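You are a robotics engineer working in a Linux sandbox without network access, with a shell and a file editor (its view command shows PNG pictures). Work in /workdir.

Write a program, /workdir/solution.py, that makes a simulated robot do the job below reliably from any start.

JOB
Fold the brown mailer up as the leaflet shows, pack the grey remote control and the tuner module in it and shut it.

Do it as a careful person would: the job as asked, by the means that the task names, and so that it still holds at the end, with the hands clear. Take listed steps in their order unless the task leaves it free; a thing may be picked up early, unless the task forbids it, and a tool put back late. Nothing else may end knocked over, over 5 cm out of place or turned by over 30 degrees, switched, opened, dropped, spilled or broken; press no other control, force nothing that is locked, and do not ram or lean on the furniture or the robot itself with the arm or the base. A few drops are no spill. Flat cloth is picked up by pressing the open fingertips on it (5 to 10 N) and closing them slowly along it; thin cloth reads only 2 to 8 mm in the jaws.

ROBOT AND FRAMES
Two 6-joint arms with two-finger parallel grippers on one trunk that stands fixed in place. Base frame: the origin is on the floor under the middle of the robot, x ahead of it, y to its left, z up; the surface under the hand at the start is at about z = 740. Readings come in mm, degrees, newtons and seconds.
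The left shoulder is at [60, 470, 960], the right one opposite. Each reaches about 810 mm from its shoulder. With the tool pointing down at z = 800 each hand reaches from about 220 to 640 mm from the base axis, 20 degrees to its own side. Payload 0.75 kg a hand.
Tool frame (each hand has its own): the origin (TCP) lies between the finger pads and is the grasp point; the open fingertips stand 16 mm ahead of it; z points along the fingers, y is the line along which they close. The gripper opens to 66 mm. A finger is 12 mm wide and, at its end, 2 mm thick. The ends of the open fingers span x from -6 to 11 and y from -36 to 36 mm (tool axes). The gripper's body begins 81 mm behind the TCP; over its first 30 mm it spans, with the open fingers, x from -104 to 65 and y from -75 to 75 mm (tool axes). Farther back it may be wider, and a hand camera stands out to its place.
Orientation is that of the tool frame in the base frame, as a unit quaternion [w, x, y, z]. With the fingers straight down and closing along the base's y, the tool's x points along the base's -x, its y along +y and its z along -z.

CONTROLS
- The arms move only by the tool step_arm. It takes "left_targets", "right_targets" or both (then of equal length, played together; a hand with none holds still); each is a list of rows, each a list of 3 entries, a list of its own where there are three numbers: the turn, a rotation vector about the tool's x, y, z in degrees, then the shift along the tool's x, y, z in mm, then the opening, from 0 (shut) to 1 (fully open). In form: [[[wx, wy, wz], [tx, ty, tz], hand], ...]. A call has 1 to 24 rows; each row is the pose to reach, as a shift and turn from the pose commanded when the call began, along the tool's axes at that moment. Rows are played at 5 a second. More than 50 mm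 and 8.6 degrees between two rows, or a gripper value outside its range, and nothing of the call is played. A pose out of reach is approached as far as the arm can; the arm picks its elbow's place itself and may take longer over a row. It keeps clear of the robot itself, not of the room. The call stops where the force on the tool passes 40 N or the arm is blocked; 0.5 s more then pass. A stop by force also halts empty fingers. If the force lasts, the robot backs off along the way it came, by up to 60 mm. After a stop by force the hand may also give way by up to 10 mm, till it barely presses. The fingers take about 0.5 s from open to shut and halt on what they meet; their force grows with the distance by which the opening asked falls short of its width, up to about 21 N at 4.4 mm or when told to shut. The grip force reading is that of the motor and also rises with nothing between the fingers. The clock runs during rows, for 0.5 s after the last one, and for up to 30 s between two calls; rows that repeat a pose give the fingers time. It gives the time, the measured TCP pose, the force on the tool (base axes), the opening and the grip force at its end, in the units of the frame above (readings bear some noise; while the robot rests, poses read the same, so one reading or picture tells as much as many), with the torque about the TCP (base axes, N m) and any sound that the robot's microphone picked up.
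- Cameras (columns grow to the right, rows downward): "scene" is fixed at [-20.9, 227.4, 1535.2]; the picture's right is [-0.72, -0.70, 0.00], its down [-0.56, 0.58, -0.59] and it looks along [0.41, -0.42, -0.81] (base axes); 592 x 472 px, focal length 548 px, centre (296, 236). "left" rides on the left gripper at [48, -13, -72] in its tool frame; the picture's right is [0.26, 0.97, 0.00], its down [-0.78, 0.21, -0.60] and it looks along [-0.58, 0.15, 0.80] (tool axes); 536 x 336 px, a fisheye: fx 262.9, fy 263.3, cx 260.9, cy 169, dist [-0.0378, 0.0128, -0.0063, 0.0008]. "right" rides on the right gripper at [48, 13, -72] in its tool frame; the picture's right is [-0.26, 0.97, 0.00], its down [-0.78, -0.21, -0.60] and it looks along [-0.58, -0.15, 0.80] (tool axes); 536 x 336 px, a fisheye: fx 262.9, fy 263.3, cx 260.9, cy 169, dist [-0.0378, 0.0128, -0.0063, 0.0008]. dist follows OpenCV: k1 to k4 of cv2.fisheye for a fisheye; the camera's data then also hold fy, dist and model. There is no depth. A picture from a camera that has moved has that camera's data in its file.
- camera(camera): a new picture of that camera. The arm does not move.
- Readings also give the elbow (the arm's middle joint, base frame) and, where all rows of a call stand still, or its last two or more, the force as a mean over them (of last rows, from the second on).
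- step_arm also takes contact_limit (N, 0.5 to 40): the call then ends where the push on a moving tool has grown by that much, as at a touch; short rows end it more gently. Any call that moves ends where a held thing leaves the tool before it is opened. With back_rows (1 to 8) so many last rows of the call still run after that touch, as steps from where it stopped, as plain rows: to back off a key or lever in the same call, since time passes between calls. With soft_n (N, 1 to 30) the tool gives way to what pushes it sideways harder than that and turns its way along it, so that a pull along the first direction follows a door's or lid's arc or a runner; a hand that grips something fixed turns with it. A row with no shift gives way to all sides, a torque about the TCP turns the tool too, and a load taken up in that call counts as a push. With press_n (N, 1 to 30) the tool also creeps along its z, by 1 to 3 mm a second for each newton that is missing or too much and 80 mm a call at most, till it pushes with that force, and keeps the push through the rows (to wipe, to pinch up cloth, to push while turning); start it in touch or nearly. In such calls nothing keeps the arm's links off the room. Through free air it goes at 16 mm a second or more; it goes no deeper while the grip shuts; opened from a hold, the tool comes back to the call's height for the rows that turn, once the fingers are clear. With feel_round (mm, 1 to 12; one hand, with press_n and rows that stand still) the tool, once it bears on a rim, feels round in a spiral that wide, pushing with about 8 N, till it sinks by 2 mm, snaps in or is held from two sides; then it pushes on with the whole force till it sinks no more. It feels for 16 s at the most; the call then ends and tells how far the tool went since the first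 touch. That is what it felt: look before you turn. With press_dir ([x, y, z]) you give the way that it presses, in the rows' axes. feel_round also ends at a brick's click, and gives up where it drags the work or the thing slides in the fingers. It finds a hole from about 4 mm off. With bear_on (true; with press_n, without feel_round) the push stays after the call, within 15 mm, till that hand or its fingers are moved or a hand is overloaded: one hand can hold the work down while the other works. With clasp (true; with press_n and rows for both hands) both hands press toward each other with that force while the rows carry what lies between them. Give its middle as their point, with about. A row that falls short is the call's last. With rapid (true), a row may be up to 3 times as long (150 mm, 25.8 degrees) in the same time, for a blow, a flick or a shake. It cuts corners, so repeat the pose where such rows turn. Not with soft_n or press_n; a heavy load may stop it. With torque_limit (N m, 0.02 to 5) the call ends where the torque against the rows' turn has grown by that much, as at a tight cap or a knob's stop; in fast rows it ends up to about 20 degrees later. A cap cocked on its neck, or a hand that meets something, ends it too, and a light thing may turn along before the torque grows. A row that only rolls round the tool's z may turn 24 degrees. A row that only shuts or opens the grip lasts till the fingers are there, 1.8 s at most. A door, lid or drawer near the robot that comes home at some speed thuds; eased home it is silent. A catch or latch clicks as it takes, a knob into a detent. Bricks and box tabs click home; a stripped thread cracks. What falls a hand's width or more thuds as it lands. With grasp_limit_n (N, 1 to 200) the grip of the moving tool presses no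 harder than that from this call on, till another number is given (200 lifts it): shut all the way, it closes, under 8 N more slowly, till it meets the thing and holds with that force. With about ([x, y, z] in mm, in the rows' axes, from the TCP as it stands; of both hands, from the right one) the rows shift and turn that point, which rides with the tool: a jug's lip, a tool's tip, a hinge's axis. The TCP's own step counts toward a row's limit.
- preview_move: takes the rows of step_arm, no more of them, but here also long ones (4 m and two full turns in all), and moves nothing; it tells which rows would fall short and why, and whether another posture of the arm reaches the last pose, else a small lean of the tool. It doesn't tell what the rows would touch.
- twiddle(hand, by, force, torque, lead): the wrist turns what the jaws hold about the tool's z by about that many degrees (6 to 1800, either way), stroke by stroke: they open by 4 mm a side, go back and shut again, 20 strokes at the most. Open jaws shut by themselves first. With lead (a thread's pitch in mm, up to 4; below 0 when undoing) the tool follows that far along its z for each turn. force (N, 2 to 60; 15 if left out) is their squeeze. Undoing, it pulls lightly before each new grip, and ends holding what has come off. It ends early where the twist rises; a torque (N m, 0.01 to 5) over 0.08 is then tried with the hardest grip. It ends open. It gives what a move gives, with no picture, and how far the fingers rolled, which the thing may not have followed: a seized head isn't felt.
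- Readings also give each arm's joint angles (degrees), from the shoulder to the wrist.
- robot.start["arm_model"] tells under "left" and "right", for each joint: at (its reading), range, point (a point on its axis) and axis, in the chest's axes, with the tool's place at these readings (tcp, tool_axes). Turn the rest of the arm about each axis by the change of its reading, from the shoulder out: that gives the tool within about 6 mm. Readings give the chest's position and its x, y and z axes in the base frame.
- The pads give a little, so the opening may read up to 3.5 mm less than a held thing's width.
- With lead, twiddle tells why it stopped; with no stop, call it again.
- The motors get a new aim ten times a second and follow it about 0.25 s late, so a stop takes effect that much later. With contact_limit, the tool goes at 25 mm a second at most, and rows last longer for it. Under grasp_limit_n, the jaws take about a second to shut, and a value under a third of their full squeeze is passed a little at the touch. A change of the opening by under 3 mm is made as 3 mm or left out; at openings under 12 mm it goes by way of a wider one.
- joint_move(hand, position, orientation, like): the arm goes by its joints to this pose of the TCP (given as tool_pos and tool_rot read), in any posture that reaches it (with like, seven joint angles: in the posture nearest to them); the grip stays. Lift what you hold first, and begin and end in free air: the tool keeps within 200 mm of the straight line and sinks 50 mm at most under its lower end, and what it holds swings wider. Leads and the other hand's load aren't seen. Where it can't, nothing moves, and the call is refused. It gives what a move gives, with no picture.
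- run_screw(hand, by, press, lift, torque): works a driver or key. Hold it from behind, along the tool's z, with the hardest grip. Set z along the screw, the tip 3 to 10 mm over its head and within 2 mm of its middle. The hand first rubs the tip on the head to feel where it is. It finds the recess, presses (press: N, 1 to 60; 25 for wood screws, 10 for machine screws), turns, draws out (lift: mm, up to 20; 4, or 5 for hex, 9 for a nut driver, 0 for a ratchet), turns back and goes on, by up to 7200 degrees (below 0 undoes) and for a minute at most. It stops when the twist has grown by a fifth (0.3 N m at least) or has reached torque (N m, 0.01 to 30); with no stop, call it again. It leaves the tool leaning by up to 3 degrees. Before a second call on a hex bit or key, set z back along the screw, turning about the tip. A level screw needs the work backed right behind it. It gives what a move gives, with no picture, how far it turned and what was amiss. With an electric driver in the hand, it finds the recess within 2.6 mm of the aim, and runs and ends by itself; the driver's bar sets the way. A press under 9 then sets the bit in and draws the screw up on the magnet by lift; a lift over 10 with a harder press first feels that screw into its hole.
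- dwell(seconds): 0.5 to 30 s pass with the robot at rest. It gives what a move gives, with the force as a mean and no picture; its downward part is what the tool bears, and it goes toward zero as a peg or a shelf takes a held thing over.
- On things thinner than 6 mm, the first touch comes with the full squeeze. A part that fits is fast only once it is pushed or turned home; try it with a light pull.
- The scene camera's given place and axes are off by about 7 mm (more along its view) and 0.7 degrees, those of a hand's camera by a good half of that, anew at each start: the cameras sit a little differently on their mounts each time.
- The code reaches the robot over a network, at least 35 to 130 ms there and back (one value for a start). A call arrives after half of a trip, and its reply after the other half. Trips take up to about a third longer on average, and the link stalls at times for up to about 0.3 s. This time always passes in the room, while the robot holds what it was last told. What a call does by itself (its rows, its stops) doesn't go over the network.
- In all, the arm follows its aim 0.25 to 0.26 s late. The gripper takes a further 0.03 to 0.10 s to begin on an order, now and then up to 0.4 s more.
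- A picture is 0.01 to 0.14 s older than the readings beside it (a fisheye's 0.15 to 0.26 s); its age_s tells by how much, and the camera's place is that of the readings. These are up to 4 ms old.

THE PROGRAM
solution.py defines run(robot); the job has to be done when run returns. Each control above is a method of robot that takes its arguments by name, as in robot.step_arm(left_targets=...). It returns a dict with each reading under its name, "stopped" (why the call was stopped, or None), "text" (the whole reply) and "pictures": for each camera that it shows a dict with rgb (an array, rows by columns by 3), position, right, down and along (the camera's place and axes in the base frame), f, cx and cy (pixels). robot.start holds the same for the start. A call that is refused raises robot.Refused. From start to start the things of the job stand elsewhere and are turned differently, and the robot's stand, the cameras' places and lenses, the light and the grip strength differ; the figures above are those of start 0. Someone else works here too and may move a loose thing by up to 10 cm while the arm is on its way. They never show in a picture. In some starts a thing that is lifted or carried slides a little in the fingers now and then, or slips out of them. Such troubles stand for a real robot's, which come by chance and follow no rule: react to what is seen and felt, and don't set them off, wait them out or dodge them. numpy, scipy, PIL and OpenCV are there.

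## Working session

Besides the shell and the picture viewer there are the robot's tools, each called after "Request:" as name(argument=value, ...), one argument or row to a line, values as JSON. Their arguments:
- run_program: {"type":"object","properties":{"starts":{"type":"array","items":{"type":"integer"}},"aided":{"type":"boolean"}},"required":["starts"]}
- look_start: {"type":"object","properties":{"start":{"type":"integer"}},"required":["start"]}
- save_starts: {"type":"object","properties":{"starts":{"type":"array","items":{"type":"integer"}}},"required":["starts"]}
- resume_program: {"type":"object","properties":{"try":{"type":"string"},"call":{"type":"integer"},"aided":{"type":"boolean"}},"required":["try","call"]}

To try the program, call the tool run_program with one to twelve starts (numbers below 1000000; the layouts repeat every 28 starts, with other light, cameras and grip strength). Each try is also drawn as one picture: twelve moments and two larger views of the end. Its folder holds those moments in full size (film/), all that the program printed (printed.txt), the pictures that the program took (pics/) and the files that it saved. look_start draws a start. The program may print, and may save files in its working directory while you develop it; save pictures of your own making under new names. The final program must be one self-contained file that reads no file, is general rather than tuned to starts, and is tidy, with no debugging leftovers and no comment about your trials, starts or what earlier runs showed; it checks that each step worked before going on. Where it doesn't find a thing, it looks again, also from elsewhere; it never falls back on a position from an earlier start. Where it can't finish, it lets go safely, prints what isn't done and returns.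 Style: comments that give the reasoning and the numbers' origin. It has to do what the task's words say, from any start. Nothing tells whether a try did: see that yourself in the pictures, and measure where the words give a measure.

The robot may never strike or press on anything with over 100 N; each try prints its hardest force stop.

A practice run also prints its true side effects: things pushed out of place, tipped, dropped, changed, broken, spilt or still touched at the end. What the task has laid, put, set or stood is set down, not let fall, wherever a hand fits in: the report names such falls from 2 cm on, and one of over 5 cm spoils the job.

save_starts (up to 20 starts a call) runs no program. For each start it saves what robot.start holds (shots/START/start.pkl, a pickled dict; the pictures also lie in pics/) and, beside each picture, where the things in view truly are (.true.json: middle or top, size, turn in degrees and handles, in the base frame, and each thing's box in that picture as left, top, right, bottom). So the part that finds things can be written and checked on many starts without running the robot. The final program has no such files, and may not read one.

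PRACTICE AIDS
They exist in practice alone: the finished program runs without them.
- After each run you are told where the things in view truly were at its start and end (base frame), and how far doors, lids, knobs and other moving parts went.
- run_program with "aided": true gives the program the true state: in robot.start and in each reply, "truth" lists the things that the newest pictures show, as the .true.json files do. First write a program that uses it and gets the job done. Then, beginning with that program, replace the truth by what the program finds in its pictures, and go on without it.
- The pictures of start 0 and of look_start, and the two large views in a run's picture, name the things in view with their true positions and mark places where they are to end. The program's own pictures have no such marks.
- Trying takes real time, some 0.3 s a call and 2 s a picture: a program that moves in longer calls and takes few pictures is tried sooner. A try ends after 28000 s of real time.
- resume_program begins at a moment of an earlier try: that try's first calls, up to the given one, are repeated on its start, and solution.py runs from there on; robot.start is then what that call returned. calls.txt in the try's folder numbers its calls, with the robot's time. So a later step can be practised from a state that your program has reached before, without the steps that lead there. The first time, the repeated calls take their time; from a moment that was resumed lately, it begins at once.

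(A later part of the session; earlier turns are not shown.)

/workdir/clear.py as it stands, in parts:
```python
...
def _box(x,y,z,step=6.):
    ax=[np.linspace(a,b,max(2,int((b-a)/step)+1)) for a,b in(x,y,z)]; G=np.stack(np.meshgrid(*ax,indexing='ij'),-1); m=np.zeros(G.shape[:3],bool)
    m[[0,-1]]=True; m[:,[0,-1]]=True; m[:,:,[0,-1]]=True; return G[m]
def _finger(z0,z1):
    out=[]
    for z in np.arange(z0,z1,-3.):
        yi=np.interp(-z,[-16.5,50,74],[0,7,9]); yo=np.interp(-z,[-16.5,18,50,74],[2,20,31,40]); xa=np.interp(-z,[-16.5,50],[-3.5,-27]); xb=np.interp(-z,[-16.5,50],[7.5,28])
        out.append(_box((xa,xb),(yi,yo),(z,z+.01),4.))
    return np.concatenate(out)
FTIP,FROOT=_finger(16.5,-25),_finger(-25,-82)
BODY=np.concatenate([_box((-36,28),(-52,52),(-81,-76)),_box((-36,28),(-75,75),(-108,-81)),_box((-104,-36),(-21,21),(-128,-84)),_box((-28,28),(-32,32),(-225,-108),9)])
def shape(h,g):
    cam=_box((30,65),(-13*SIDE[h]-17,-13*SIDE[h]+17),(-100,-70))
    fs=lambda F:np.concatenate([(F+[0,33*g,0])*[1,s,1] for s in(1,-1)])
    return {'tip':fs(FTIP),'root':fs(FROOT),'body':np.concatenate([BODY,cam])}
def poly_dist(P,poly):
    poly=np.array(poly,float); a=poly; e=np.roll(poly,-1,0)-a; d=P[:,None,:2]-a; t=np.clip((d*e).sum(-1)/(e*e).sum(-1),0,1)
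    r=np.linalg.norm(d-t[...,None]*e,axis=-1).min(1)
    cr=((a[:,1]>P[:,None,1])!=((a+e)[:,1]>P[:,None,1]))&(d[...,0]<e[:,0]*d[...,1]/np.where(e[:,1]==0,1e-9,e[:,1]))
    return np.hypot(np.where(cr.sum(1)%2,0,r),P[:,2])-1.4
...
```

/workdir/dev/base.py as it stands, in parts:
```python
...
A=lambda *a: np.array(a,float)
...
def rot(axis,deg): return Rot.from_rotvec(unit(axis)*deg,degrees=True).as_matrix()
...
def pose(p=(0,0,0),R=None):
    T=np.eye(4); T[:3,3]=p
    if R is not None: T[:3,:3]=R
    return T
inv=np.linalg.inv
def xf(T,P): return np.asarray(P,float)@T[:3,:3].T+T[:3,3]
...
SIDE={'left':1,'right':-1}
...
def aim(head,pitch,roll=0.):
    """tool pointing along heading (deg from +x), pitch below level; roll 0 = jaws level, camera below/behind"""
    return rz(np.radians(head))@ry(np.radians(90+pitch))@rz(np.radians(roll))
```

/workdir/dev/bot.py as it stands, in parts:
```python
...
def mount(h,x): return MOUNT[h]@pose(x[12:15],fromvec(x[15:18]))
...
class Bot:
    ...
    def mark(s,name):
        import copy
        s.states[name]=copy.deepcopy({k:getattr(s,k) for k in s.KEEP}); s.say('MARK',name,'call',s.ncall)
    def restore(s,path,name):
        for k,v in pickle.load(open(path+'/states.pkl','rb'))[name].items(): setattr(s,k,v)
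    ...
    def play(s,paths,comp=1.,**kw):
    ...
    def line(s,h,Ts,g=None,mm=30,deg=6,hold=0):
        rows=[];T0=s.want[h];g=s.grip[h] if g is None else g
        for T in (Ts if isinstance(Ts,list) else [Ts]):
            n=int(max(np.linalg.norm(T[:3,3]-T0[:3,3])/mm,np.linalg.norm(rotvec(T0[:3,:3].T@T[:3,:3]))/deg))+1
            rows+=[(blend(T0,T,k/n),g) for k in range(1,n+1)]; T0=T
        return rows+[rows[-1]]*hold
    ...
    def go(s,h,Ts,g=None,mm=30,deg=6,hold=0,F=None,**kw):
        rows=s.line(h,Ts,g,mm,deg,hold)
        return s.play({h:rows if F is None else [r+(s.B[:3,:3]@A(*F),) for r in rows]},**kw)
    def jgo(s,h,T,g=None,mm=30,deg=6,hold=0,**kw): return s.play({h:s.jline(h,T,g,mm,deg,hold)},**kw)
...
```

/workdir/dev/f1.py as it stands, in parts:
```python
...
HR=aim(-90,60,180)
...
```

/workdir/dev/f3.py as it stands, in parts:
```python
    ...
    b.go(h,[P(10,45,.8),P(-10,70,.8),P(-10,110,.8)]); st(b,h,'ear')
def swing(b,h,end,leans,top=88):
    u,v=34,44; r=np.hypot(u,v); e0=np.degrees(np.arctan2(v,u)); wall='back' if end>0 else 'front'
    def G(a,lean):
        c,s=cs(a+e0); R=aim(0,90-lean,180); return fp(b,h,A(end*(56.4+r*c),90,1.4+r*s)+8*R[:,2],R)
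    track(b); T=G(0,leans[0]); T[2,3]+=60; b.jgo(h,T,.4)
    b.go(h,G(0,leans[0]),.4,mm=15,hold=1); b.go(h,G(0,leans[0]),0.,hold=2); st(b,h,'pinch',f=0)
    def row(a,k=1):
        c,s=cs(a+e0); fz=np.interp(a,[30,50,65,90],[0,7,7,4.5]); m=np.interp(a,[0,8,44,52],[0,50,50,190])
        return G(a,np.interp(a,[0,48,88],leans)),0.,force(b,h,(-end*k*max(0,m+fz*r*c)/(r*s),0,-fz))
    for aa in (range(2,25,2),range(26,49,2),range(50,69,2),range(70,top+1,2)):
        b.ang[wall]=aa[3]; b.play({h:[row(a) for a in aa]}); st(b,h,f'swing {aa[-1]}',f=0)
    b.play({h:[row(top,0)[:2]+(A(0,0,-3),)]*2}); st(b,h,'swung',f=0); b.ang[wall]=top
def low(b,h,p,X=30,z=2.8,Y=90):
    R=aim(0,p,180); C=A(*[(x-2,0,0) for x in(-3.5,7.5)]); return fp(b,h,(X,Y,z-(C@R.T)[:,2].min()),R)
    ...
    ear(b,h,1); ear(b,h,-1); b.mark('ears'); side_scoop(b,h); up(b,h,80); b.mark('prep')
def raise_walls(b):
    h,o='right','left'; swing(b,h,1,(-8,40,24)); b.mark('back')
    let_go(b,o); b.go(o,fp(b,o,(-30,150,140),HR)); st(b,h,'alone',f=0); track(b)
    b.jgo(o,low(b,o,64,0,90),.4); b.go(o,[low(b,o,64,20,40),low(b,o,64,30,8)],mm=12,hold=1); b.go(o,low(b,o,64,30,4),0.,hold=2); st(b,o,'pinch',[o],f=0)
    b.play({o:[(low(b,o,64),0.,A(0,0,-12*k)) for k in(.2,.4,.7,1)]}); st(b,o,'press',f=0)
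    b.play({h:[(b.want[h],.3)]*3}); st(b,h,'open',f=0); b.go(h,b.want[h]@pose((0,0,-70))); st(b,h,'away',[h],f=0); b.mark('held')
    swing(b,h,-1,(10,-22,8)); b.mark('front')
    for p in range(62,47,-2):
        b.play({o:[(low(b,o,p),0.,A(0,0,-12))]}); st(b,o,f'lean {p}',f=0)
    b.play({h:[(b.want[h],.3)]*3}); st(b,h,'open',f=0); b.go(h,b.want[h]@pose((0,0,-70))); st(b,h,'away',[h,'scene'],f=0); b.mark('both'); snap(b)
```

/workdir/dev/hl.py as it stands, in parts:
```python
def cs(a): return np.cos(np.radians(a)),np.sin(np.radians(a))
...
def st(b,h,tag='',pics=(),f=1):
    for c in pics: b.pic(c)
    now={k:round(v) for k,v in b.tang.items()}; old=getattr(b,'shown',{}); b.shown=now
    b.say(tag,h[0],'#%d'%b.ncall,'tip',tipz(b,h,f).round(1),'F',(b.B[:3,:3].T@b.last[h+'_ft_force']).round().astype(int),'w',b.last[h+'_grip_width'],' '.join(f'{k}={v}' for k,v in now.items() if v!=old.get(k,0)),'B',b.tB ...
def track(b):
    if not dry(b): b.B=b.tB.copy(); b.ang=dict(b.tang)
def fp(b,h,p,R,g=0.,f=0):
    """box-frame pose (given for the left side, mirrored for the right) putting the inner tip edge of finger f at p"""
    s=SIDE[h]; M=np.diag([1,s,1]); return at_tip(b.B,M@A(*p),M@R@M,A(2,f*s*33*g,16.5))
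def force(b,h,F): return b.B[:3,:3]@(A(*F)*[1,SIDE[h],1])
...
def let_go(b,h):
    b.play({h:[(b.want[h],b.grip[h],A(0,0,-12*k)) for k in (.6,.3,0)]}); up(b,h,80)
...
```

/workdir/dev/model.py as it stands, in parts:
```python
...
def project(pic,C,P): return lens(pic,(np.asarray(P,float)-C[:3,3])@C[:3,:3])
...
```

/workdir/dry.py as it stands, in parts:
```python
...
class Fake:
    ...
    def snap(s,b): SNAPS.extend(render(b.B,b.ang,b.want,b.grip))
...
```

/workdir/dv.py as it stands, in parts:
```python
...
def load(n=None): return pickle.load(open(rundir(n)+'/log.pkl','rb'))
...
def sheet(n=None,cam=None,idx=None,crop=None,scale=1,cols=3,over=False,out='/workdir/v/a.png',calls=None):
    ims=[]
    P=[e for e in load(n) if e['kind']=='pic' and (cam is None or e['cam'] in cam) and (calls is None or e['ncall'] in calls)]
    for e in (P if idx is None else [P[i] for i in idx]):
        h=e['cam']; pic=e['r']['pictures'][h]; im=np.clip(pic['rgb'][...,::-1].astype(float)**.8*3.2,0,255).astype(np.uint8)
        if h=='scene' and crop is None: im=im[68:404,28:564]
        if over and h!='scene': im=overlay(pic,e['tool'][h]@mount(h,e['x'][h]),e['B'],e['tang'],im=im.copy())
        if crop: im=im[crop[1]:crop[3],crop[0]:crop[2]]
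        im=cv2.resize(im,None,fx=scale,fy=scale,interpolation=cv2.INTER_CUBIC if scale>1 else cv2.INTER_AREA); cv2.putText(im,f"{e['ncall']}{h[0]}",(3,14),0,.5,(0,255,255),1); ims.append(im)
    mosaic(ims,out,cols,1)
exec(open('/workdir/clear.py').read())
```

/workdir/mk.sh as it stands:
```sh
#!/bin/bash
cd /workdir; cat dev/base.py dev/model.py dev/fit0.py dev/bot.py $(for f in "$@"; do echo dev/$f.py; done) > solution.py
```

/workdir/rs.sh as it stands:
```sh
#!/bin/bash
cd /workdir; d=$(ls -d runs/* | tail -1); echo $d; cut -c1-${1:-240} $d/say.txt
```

```bash
cd /workdir && cat > side.py <<'E'
from dv import *
L=[e for e in load(41) if e['kind']=='pic']
def ortho(e,axis,off,size=(-125,85,-175,25),k=3.):
    pic=e['r']['pictures']['right']; C=e['tool']['right']@mount('right',e['x']['right']); T=e['tool']['left']
    u,z=np.meshgrid(np.arange(size[0],size[1],1/k),np.arange(size[2],size[3],1/k)); o=np.full_like(u,off)
    P=np.stack([u,o,z] if axis==0 else [o,u,z],-1); uv=project(pic,C,xf(T,P)).astype(np.float32)
    im=np.clip(pic['rgb'][...,::-1].astype(float)**.6*11,0,255).astype(np.uint8); im=cv2.remap(im,uv[...,0],uv[...,1],cv2.INTER_CUBIC)
    for a in range(-120,121,20):
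        x=int((a-size[0])*k); cv2.line(im,(x,0),(x,8),(0,0,255),1); cv2.putText(im,str(a),(x-12,20),0,.35,(0,0,255))
        for b in range(-160,21,20): cv2.circle(im,(x,int((b-size[2])*k)),1,(0,0,255),-1)
    for b in range(-160,21,20): cv2.putText(im,str(b),(0,int((b-size[2])*k)+4),0,.35,(0,0,255))
    print(xf(inv(T),C[:3,3]).round())
    return im
cv2.imwrite('v/a.png',np.hstack([ortho(L[0],0,0),ortho(L[5],0,0),ortho(L[2],1,0,(-95,95,-175,25))]))
E
python3 side.py
```

```text
[   1.  227. -101.]
[  -2. -225. -102.]
[-226.    2. -102.]
```

View /workdir/v/a.png

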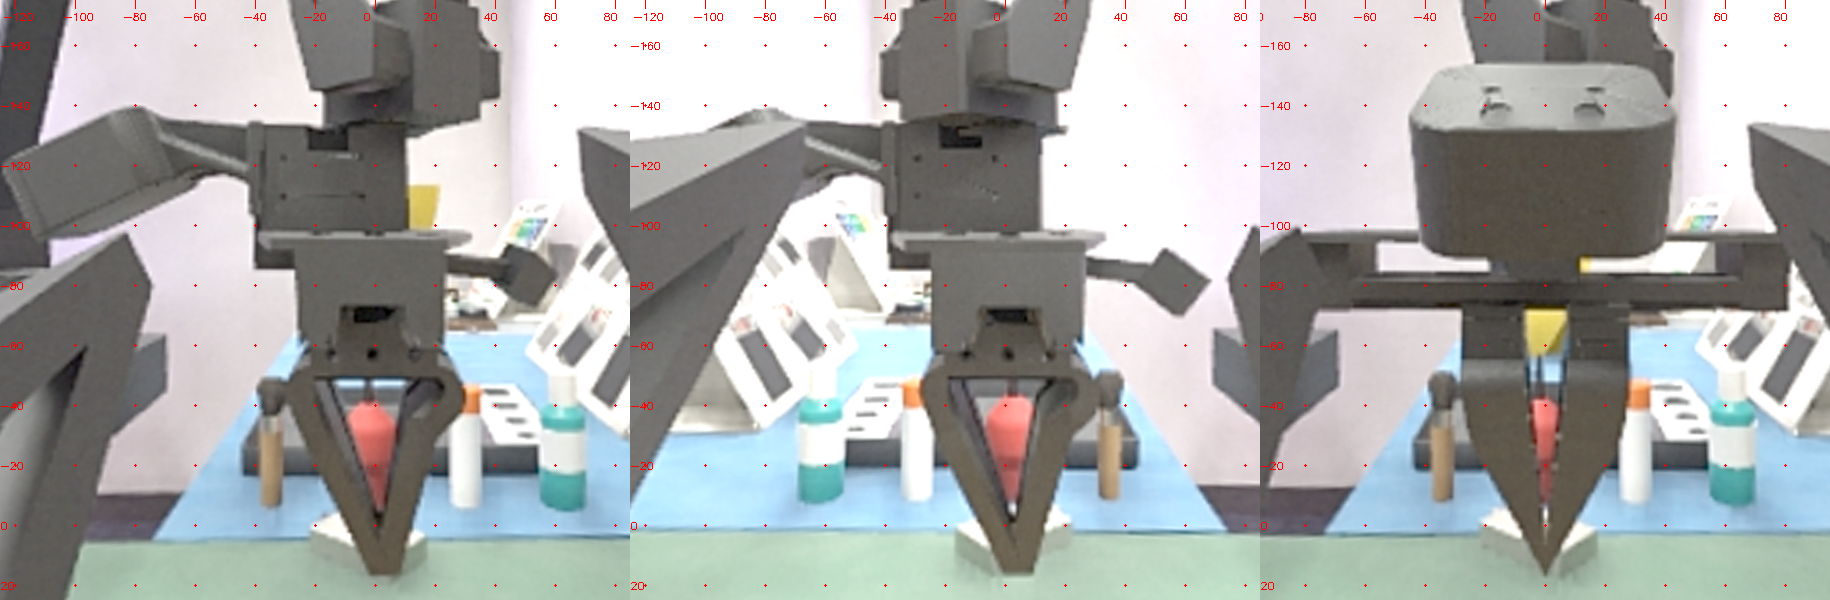

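```bash
cd /workdir && python3 - <<'E'
s=open('clear.py').read()
i=s.index("def _finger"); j=s.index("def poly_dist")
s=s[:i]+'''def _finger(z0,z1):
    out=[]
    for z in np.arange(z0,z1,-3.):
        yi=np.interp(-z,[-16.5,50,74],[0,7,8]); yo=np.interp(-z,[-16.5,20,40,74],[2,20,25,26]); xa=np.interp(-z,[-16.5,42,56],[-3,-25,-19]); xb=np.interp(-z,[-16.5,42,56],[8,26,20])
        out.append(_box((xa,xb),(yi,yo),(z,z+.01),4.))
    return np.concatenate(out)
FTIP,FROOT=_finger(16.5,-25),_finger(-25,-82)
BODY=np.concatenate([_box((-19,19),(-75,75),(-98,-81)),_box((-37,12),(-18,18),(-134,-87)),_box((-68,-37),(-12,12),(-134,-118)),
    xf(pose((-87,0,-117),rot((0,1,0),25)),_box((-23,23),(-22,22),(-13,13))),_box((-30,38),(-30,30),(-225,-134),9)])
def shape(h,g):
    cam=np.concatenate([_box((44,65),(-13*SIDE[h]-13,-13*SIDE[h]+13),(-92,-70)),_box((20,46),(-13*SIDE[h]-6,-13*SIDE[h]+6),(-90,-84))])
    fs=lambda F:np.concatenate([(F+[0,33*g,0])*[1,s,1] for s in(1,-1)])
    return {'tip':fs(FTIP),'root':fs(FROOT),'body':np.concatenate([BODY,cam])}
'''+s[j:]
open('clear.py','w').write(s)
s=open('dev/f3.py').read()
s=s.replace("b.go(h,G(0,leans[0]),0.,hold=2); st","b.go(h,G(0,leans[0]),0.,hold=5,grasp_limit_n=8); st").replace("m=np.interp(a,[0,8,44,52],[0,50,50,190])","m=np.interp(a,[0,8,44,52],[0,70,60,190])")
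i=s.index("def raise_walls")
s=s[:i]+'''def raise_walls(b):
    h,o='right','left'; swing(b,h,1,(-8,40,36),90); b.mark('back')
    let_go(b,o); b.go(o,fp(b,o,(-30,150,140),HR)); st(b,h,'alone',f=0); track(b); X=30
    b.jgo(o,low(b,o,64,0,90),.4); b.go(o,[low(b,o,64,20,40),low(b,o,64,X,8)],mm=12,hold=1); b.go(o,low(b,o,64,X,1),.15,mm=3,hold=1); st(b,o,'down',[o],f=0)
    b.go(o,low(b,o,64,X,1),0.,hold=2,grasp_limit_n=200)
    b.play({o:[(low(b,o,64,X),0.,A(0,0,-12*k)) for k in(.2,.4,.7,1)]}); st(b,o,'press',f=0)
    b.play({h:[(b.want[h],.3)]*3}); st(b,h,'open',f=0); b.go(h,b.want[h]@pose((0,0,-70))); st(b,h,'away',[h],f=0); b.mark('held')
    swing(b,h,-1,(10,-22,8),96); b.mark('front')
    for pp in (range(62,51,-2),(50,48),(46,44)):
        b.play({o:[(low(b,o,p,X),0.,A(0,0,-12)) for p in pp]}); st(b,o,f'lean {pp[-1]}',f=0)
    b.play({h:[(b.want[h],.3)]*3}); st(b,h,'open',f=0); b.go(h,b.want[h]@pose((0,0,-70))); st(b,h,'away',[h,'scene'],f=0); b.mark('both'); snap(b)
'''
open('dev/f3.py','w').write(s)
E
cat > dev/m.py <<'E'
def main(b):
    b.restore('/workdir/runs/039_start10','prep'); b.ang.update(b.tang)
    b.play({'left':[(b.want['left'],0.,A(0,0,-f)) for f in (14,16,18)]})
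    raise_walls(b)
E
./mk.sh hl f1 f2 f3 m && python3 dry.py 10 39 prep | head -22
```

```text
110 ['swing:468', 'raise_walls:482'] 6  margin 9
111 ['swing:468', 'raise_walls:482'] 6  margin 9
112 ['swing:473', 'raise_walls:482'] 12  margin 12
134 ['swing:473', 'raise_walls:488'] 12 rbody/tuck:-0@11 
135 ['swing:473', 'raise_walls:488'] 10 rbody/tuck:-0@0 
139 ['raise_walls:490', 'main:495'] 2 lroot/front:-0@1 lbody/front:1@1 lbody/fearL:4@1 
140 ['raise_walls:490', 'main:495'] 2 lroot/front:-1@1 lbody/front:0@1 lbody/fearL:2@0 
dry ok 34 calls
```

```bash
cd /workdir && sed -i 's/(10,-22,8),96/(12,-11,8),95/' dev/f3.py && ./mk.sh hl f1 f2 f3 m && python3 dry.py 10 39 prep | tail -5
```

```text
111 ['swing:468', 'raise_walls:482'] 6  margin 9
112 ['swing:473', 'raise_walls:482'] 12  margin 12
139 ['raise_walls:490', 'main:495'] 2 lroot/front:1@1 lbody/front:1@1 lbody/fearL:4@1 
140 ['raise_walls:490', 'main:495'] 2 lroot/front:-1@0 lbody/front:0@0 lbody/fearL:1@0 
dry ok 34 calls
```

Request:
resume_program(
  try="039_start10",
  call=107,
  aided=true,
)

```text
start 10: the program crashed; ended at 264 s after 16 calls; force stops 0; side effects: mailer right back ear is still touched; mailer right front ear is still touched; picture: runs/042_start10/film.png
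truly, at the start (base frame, mm): brown mailer middle [372.0, -4.0, 741.0], turned -90.0 degrees; grey remote control middle [371.0, -353.0, 749.0], turned 87.0 degrees; brown mailer inside top [376.0, -3.0, 743.0], turned -90.0 degrees; tuner module middle [395.0, 300.0, 748.0], turned 51.0 degrees; brown mailer right front ear middle [287.0, -119.0, 741.0], turned to -0.0 degrees (shut 90.0, open 0.0); brown mailer right outer wall middle [372.0, -128.0, 741.0], turned to -0.0 degrees (shut 90.0, open 0.0); brown mailer right wall top middle [373.0, -161.0, 741.0], turned to 0.0 degrees (shut 90.0, open 0.0); brown mailer right inner wall middle [373.0, -195.0, 741.0], turned to 0.0 degrees (shut 90.0, open 0.0); brown mailer left front ear middle [285.0, 111.0, 741.0], turned to -0.0 degrees (shut 90.0, open 0.0); brown mailer front wall middle [285.0, -4.0, 741.0], turned to 0.0 degrees (shut 90.0, open 0.0); brown mailer left outer wall middle [371.0, 120.0, 741.0], turned to -0.0 degrees (shut 90.0, open 0.0); brown mailer right back ear middle [458.0, -118.0, 741.0], turned to 0.0 degrees (shut 90.0, open 0.0); brown mailer left wall top middle [370.0, 154.0, 741.0], turned to 0.0 degrees (shut 90.0, open 0.0); brown mailer left inner wall middle [370.0, 188.0, 741.0], turned to 0.0 degrees (shut 90.0, open 0.0); brown mailer back wall middle [459.0, -3.0, 741.0], turned to -0.0 degrees (shut 90.0, open 0.0); brown mailer left back ear middle [456.0, 112.0, 741.0], turned to 0.0 degrees (shut 90.0, open 0.0)
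truly, at the end (base frame, mm): brown mailer middle [322.0, -2.0, 742.0], turned -90.0 degrees; grey remote control middle [371.0, -353.0, 749.0], turned 87.0 degrees; brown mailer inside top [326.0, -2.0, 743.0], turned -90.0 degrees; tuner module middle [395.0, 300.0, 748.0], turned 51.0 degrees; brown mailer right back ear middle [407.0, -92.0, 767.0], turned to 90.2 degrees (shut 90.0, open 0.0); brown mailer left outer wall middle [322.0, 122.0, 742.0], turned to -0.0 degrees (shut 90.0, open 0.0); brown mailer left back ear middle [407.0, 89.0, 767.0], turned to 86.7 degrees (shut 90.0, open 0.0); brown mailer right outer wall middle [322.0, -126.0, 742.0], turned to 0.2 degrees (shut 90.0, open 0.0); brown mailer left wall top middle [322.0, 156.0, 742.0], turned to 0.1 degrees (shut 90.0, open 0.0); brown mailer right wall top middle [322.0, -160.0, 742.0], turned to 0.4 degrees (shut 90.0, open 0.0); brown mailer back wall middle [409.0, -2.0, 742.0], turned to 0.6 degrees (shut 90.0, open 0.0); brown mailer left inner wall middle [322.0, 189.0, 742.0], turned to 0.1 degrees (shut 90.0, open 0.0); brown mailer left front ear middle [236.0, 113.0, 742.0], turned to 0.0 degrees (shut 90.0, open 0.0); brown mailer right inner wall middle [322.0, -191.0, 753.0], turned to 21.7 degrees (shut 90.0, open 0.0); brown mailer right lid wing middle [495.0, -107.0, 742.0], turned to 0.0 degrees (shut 90.0, open 0.0); brown mailer front wall middle [235.0, -2.0, 742.0], turned to 0.1 degrees (shut 90.0, open 0.0)
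truly, parts that move: brown mailer right front ear turns from 90 (shut) to 0 (open) degrees: -0 at the start, -0 to 85 on the way, 84.6 at the end; brown mailer right outer wall turns from 90 (shut) to 0 (open) degrees: -0 at the start, -0 to 0.2 on the way, 0.2 at the end; brown mailer right wall top turns from 90 (shut) to 0 (open) degrees: 0 at the start, 0 to 0.5 on the way, 0.4 at the end; brown mailer right inner wall turns from 90 (shut) to 0 (open) degrees: 0 at the start, 0 to 21.8 on the way, 21.7 at the end; brown mailer left front ear turns from 90 (shut) to 0 (open) degrees: -0 at the start, -0 to 0.1 on the way, 0 at the end; brown mailer front wall turns from 90 (shut) to 0 (open) degrees: 0 at the start, 0 to 0.1 on the way, 0.1 at the end; brown mailer left outer wall turns from 90 (shut) to 0 (open) degrees: -0 at the start, -0 to 0.1 on the way, -0 at the end; brown mailer right back ear turns from 90 (shut) to 0 (open) degrees: 0 at the start, 0 to 95.1 on the way, 90.2 at the end
Traceback (most recent call last):
  File "solution.py", line 326, in run
    try: main(b)
         ~~~~^^^
  File "solution.py", line 495, in main
    raise_walls(b)
    ~~~~~~~~~~~^^^
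  File "solution.py", line 484, in raise_walls
    b.jgo(o,low(b,o,64,0,90),.4); b.go(o,[low(b,o,64,20,40),low(b,o,64,X,8)],mm=12,hold=1); b.go(o,low(b,o,64,X,1),.15,mm=3,hold=1); st(b,o,'down',[o],f=0)
                                  ~~~~^^^^^^^^^^^^^^^^^^^^^^^^^^^^^^^^^^^^^^^^^^^^^^^^^^^^
  File "solution.py", line 262, in go
    return s.play({h:rows if F is None else [r+(s.B[:3,:3]@A(*F),) for r in rows]},**kw)
           ~~~~~~^^^^^^^^^^^^^^^^^^^^^^^^^^^^^^^^^^^^^^^^^^^^^^^^^^^^^^^^^^^^^^^^^^^^^^^
  File "solution.py", line 236, in play
    if 'out of reach' in k: raise RuntimeError(k[:5]+r[k])
                            ^^^^^^^^^^^^^^^^^^^^^^^^^^^^^^
RuntimeError: left row 7 (row 7: the arm would meet the robot's body; short by 10.0 mm and 0.0 degrees)
```

```bash
cd /workdir && ./rs.sh 130
```

```text
runs/042_start10
pinch r #112 tip [86.7 88.7 31.8] F [6 6 4] w 2.5 fearR=85 innerR=22 bearL=87 bearR=90 B [375.  -1.] 1
swing 24 r #113 tip [72.4 94.1 38.2] F [12  9 -6] w 2.5 back=13 lid=-1 bearR=91 B [371.  -3.] -2
swing 48 r #114 tip [ 56.3 104.4  39.4] F [9 4 0] w 2.5 back=14 bearR=89 B [364.  -6.] -6
swing 68 r #115 tip [ 49.1 108.9  38.8] F [11  5  2] w 2.8 bearR=88 B [360.  -8.] -8
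swing 90 r #116 tip [ 32.8 107.2  26.1] F [8 1 6] w 3.6 back=10 B [359.  -8.] -9
swung r #117 tip [ 32.3 106.9  25.7] F [ 6 -4  5] w 3.4  B [359.  -8.] -9
MARK back call 117
alone r #120 tip [14.2 90.8 23.6] F [ 0 -1  6] w 2.5 back=1 bearR=90 B [322.  -2.] 0
```

```bash
cd /workdir && python3 - <<'E'
s=open('dev/f3.py').read()
i=s.index("def swing"); j=s.index("def low(")
s=s[:i]+'''def swing(b,h,end,leans,top=88):
    u,v=13,43; r=np.hypot(u,v); e0=np.degrees(np.arctan2(v,u)); wall='back' if end>0 else 'front'; a1=abs(leans[1]-leans[0])
    def G(a,lean):
        c,s=cs(a+e0); R=aim(0,90-lean,180); return fp(b,h,A(end*(56.4+r*c),90,1.4+r*s)+8*R[:,2],R)
    track(b); T=G(0,leans[0]); T[2,3]+=60; b.jgo(h,T,.4)
    b.go(h,G(0,leans[0]),.4,mm=15,hold=1); b.go(h,G(0,leans[0]),0.,hold=2,grasp_limit_n=200); st(b,h,'pinch',f=0)
    def row(a):
        return G(a,np.interp(a,[0,a1,88],leans)),0.,force(b,h,(0,0,-np.interp(a,[0,a1-6,a1+6,90],[0,2,8,5])))
    for aa in (range(2,a1//2+1,2),range(a1//2+2,a1+1,2),range(a1+2,69,2),range(70,top+1,2)):
        b.ang[wall]=aa[3]; b.play({h:[row(a) for a in aa]},grasp_limit_n=200 if aa[0]<a1 else 10); st(b,h,f"swing {aa[-1]} {b.last[h+'_grasp_force']}",f=0)
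    b.play({h:[row(top)[:2]+(A(0,0,-3),)]*2}); st(b,h,'swung',f=0); b.ang[wall]=top
'''+s[j:]
s=s.replace("(-8,40,36),90","(-8,40,38),90").replace("(12,-11,8),95","(18,-10,8),96")
open('dev/f3.py','w').write(s)
E
./mk.sh hl f1 f2 f3 m && python3 dry.py 10 39 prep | head -22
```

```text
128 ['raise_walls:486', 'main:494'] 3 rbody/deck:3@2 
139 ['raise_walls:489', 'main:494'] 2 lroot/front:-0@1 lbody/front:1@1 lbody/fearL:4@1 
140 ['raise_walls:489', 'main:494'] 2 lroot/front:-1@1 lbody/front:0@1 lbody/fearL:2@0 
141 ['raise_walls:490', 'main:494'] 3 rroot/front:3@0 
dry ok 34 calls
```

```bash
cd /workdir; ls; wc -l dev/*.py; cat dev/f3.py dev/m.py
```

```text
an1.py
an2.py
an3.py
cam0.py
clear.py
dev
dq.py
dry.py
dv.py
mk.sh
pics
rs.sh
runs
shots
side.py
solution.py
srch.py
start0
tools.py
tr.py
v
   54 dev/base.py
  161 dev/bot.py
   17 dev/e1.py
   21 dev/e2.py
    8 dev/e3.py
    6 dev/e4.py
   13 dev/e5.py
   33 dev/e6.py
   15 dev/e7.py
   43 dev/e8.py
   40 dev/e8b.py
   11 dev/e9.py
   62 dev/f1.py
   22 dev/f2.py
   32 dev/f3.py
   45 dev/fit0.py
   47 dev/hl.py
    4 dev/m.py
   67 dev/model.py
  701 total
def ear(b,h,end):
    track(b); P=scoop(b,h,(82*end,143),(0,-1),53,aim(-90,80,-90),1,4,[range(1,22),range(23,55,2)])
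    fold(b,h,P,53,42,160,tilt=15*(end>0)); b.ang[('bear' if end>0 else 'fear')+LR[h]]=85
    b.go(h,[P(10,45,.8),P(-10,70,.8),P(-10,110,.8)]); st(b,h,'ear')
def swing(b,h,end,leans,top=88):
    u,v=13,43; r=np.hypot(u,v); e0=np.degrees(np.arctan2(v,u)); wall='back' if end>0 else 'front'; a1=abs(leans[1]-leans[0])
    def G(a,lean):
        c,s=cs(a+e0); R=aim(0,90-lean,180); return fp(b,h,A(end*(56.4+r*c),90,1.4+r*s)+8*R[:,2],R)
    track(b); T=G(0,leans[0]); T[2,3]+=60; b.jgo(h,T,.4)
    b.go(h,G(0,leans[0]),.4,mm=15,hold=1); b.go(h,G(0,leans[0]),0.,hold=2,grasp_limit_n=200); st(b,h,'pinch',f=0)
    def row(a):
        return G(a,np.interp(a,[0,a1,88],leans)),0.,force(b,h,(0,0,-np.interp(a,[0,a1-6,a1+6,90],[0,2,8,5])))
    for aa in (range(2,a1//2+1,2),range(a1//2+2,a1+1,2),range(a1+2,69,2),range(70,top+1,2)):
        b.ang[wall]=aa[3]; b.play({h:[row(a) for a in aa]},grasp_limit_n=200 if aa[0]<a1 else 10); st(b,h,f"swing {aa[-1]} {b.last[h+'_grasp_force']}",f=0)
    b.play({h:[row(top)[:2]+(A(0,0,-3),)]*2}); st(b,h,'swung',f=0); b.ang[wall]=top
def low(b,h,p,X=30,z=2.8,Y=90):
    R=aim(0,p,180); C=A(*[(x-2,0,0) for x in(-3.5,7.5)]); return fp(b,h,(X,Y,z-(C@R.T)[:,2].min()),R)
def prep(b):
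    hold_down(b,'right',(0,42,4),HR,F=12); ear(b,'left',1); b.jgo('left',PARK['left']); let_go(b,'right'); b.jgo('right',PARK['right']); track(b)
    hold_down(b,'left',(-34,52,4),aim(-90,64,180),F=12); h='right'
    ear(b,h,1); ear(b,h,-1); b.mark('ears'); side_scoop(b,h); up(b,h,80); b.mark('prep')
def raise_walls(b):
    h,o='right','left'; swing(b,h,1,(-8,40,38),90); b.mark('back')
    let_go(b,o); b.go(o,fp(b,o,(-30,150,140),HR)); st(b,h,'alone',f=0); track(b); X=30
    b.jgo(o,low(b,o,64,0,90),.4); b.go(o,[low(b,o,64,20,40),low(b,o,64,X,8)],mm=12,hold=1); b.go(o,low(b,o,64,X,1),.15,mm=3,hold=1); st(b,o,'down',[o],f=0)
    b.go(o,low(b,o,64,X,1),0.,hold=2,grasp_limit_n=200)
    b.play({o:[(low(b,o,64,X),0.,A(0,0,-12*k)) for k in(.2,.4,.7,1)]}); st(b,o,'press',f=0)
    b.play({h:[(b.want[h],.3)]*3}); st(b,h,'open',f=0); b.go(h,b.want[h]@pose((0,0,-70))); st(b,h,'away',[h],f=0); b.mark('held')
    swing(b,h,-1,(18,-10,8),96); b.mark('front')
    for pp in (range(62,51,-2),(50,48),(46,44)):
        b.play({o:[(low(b,o,p,X),0.,A(0,0,-12)) for p in pp]}); st(b,o,f'lean {pp[-1]}',f=0)
    b.play({h:[(b.want[h],.3)]*3}); st(b,h,'open',f=0); b.go(h,b.want[h]@pose((0,0,-70))); st(b,h,'away',[h,'scene'],f=0); b.mark('both'); snap(b)
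def main(b):
    b.restore('/workdir/runs/039_start10','prep'); b.ang.update(b.tang)
    b.play({'left':[(b.want['left'],0.,A(0,0,-f)) for f in (14,16,18)]})
    raise_walls(b)
```

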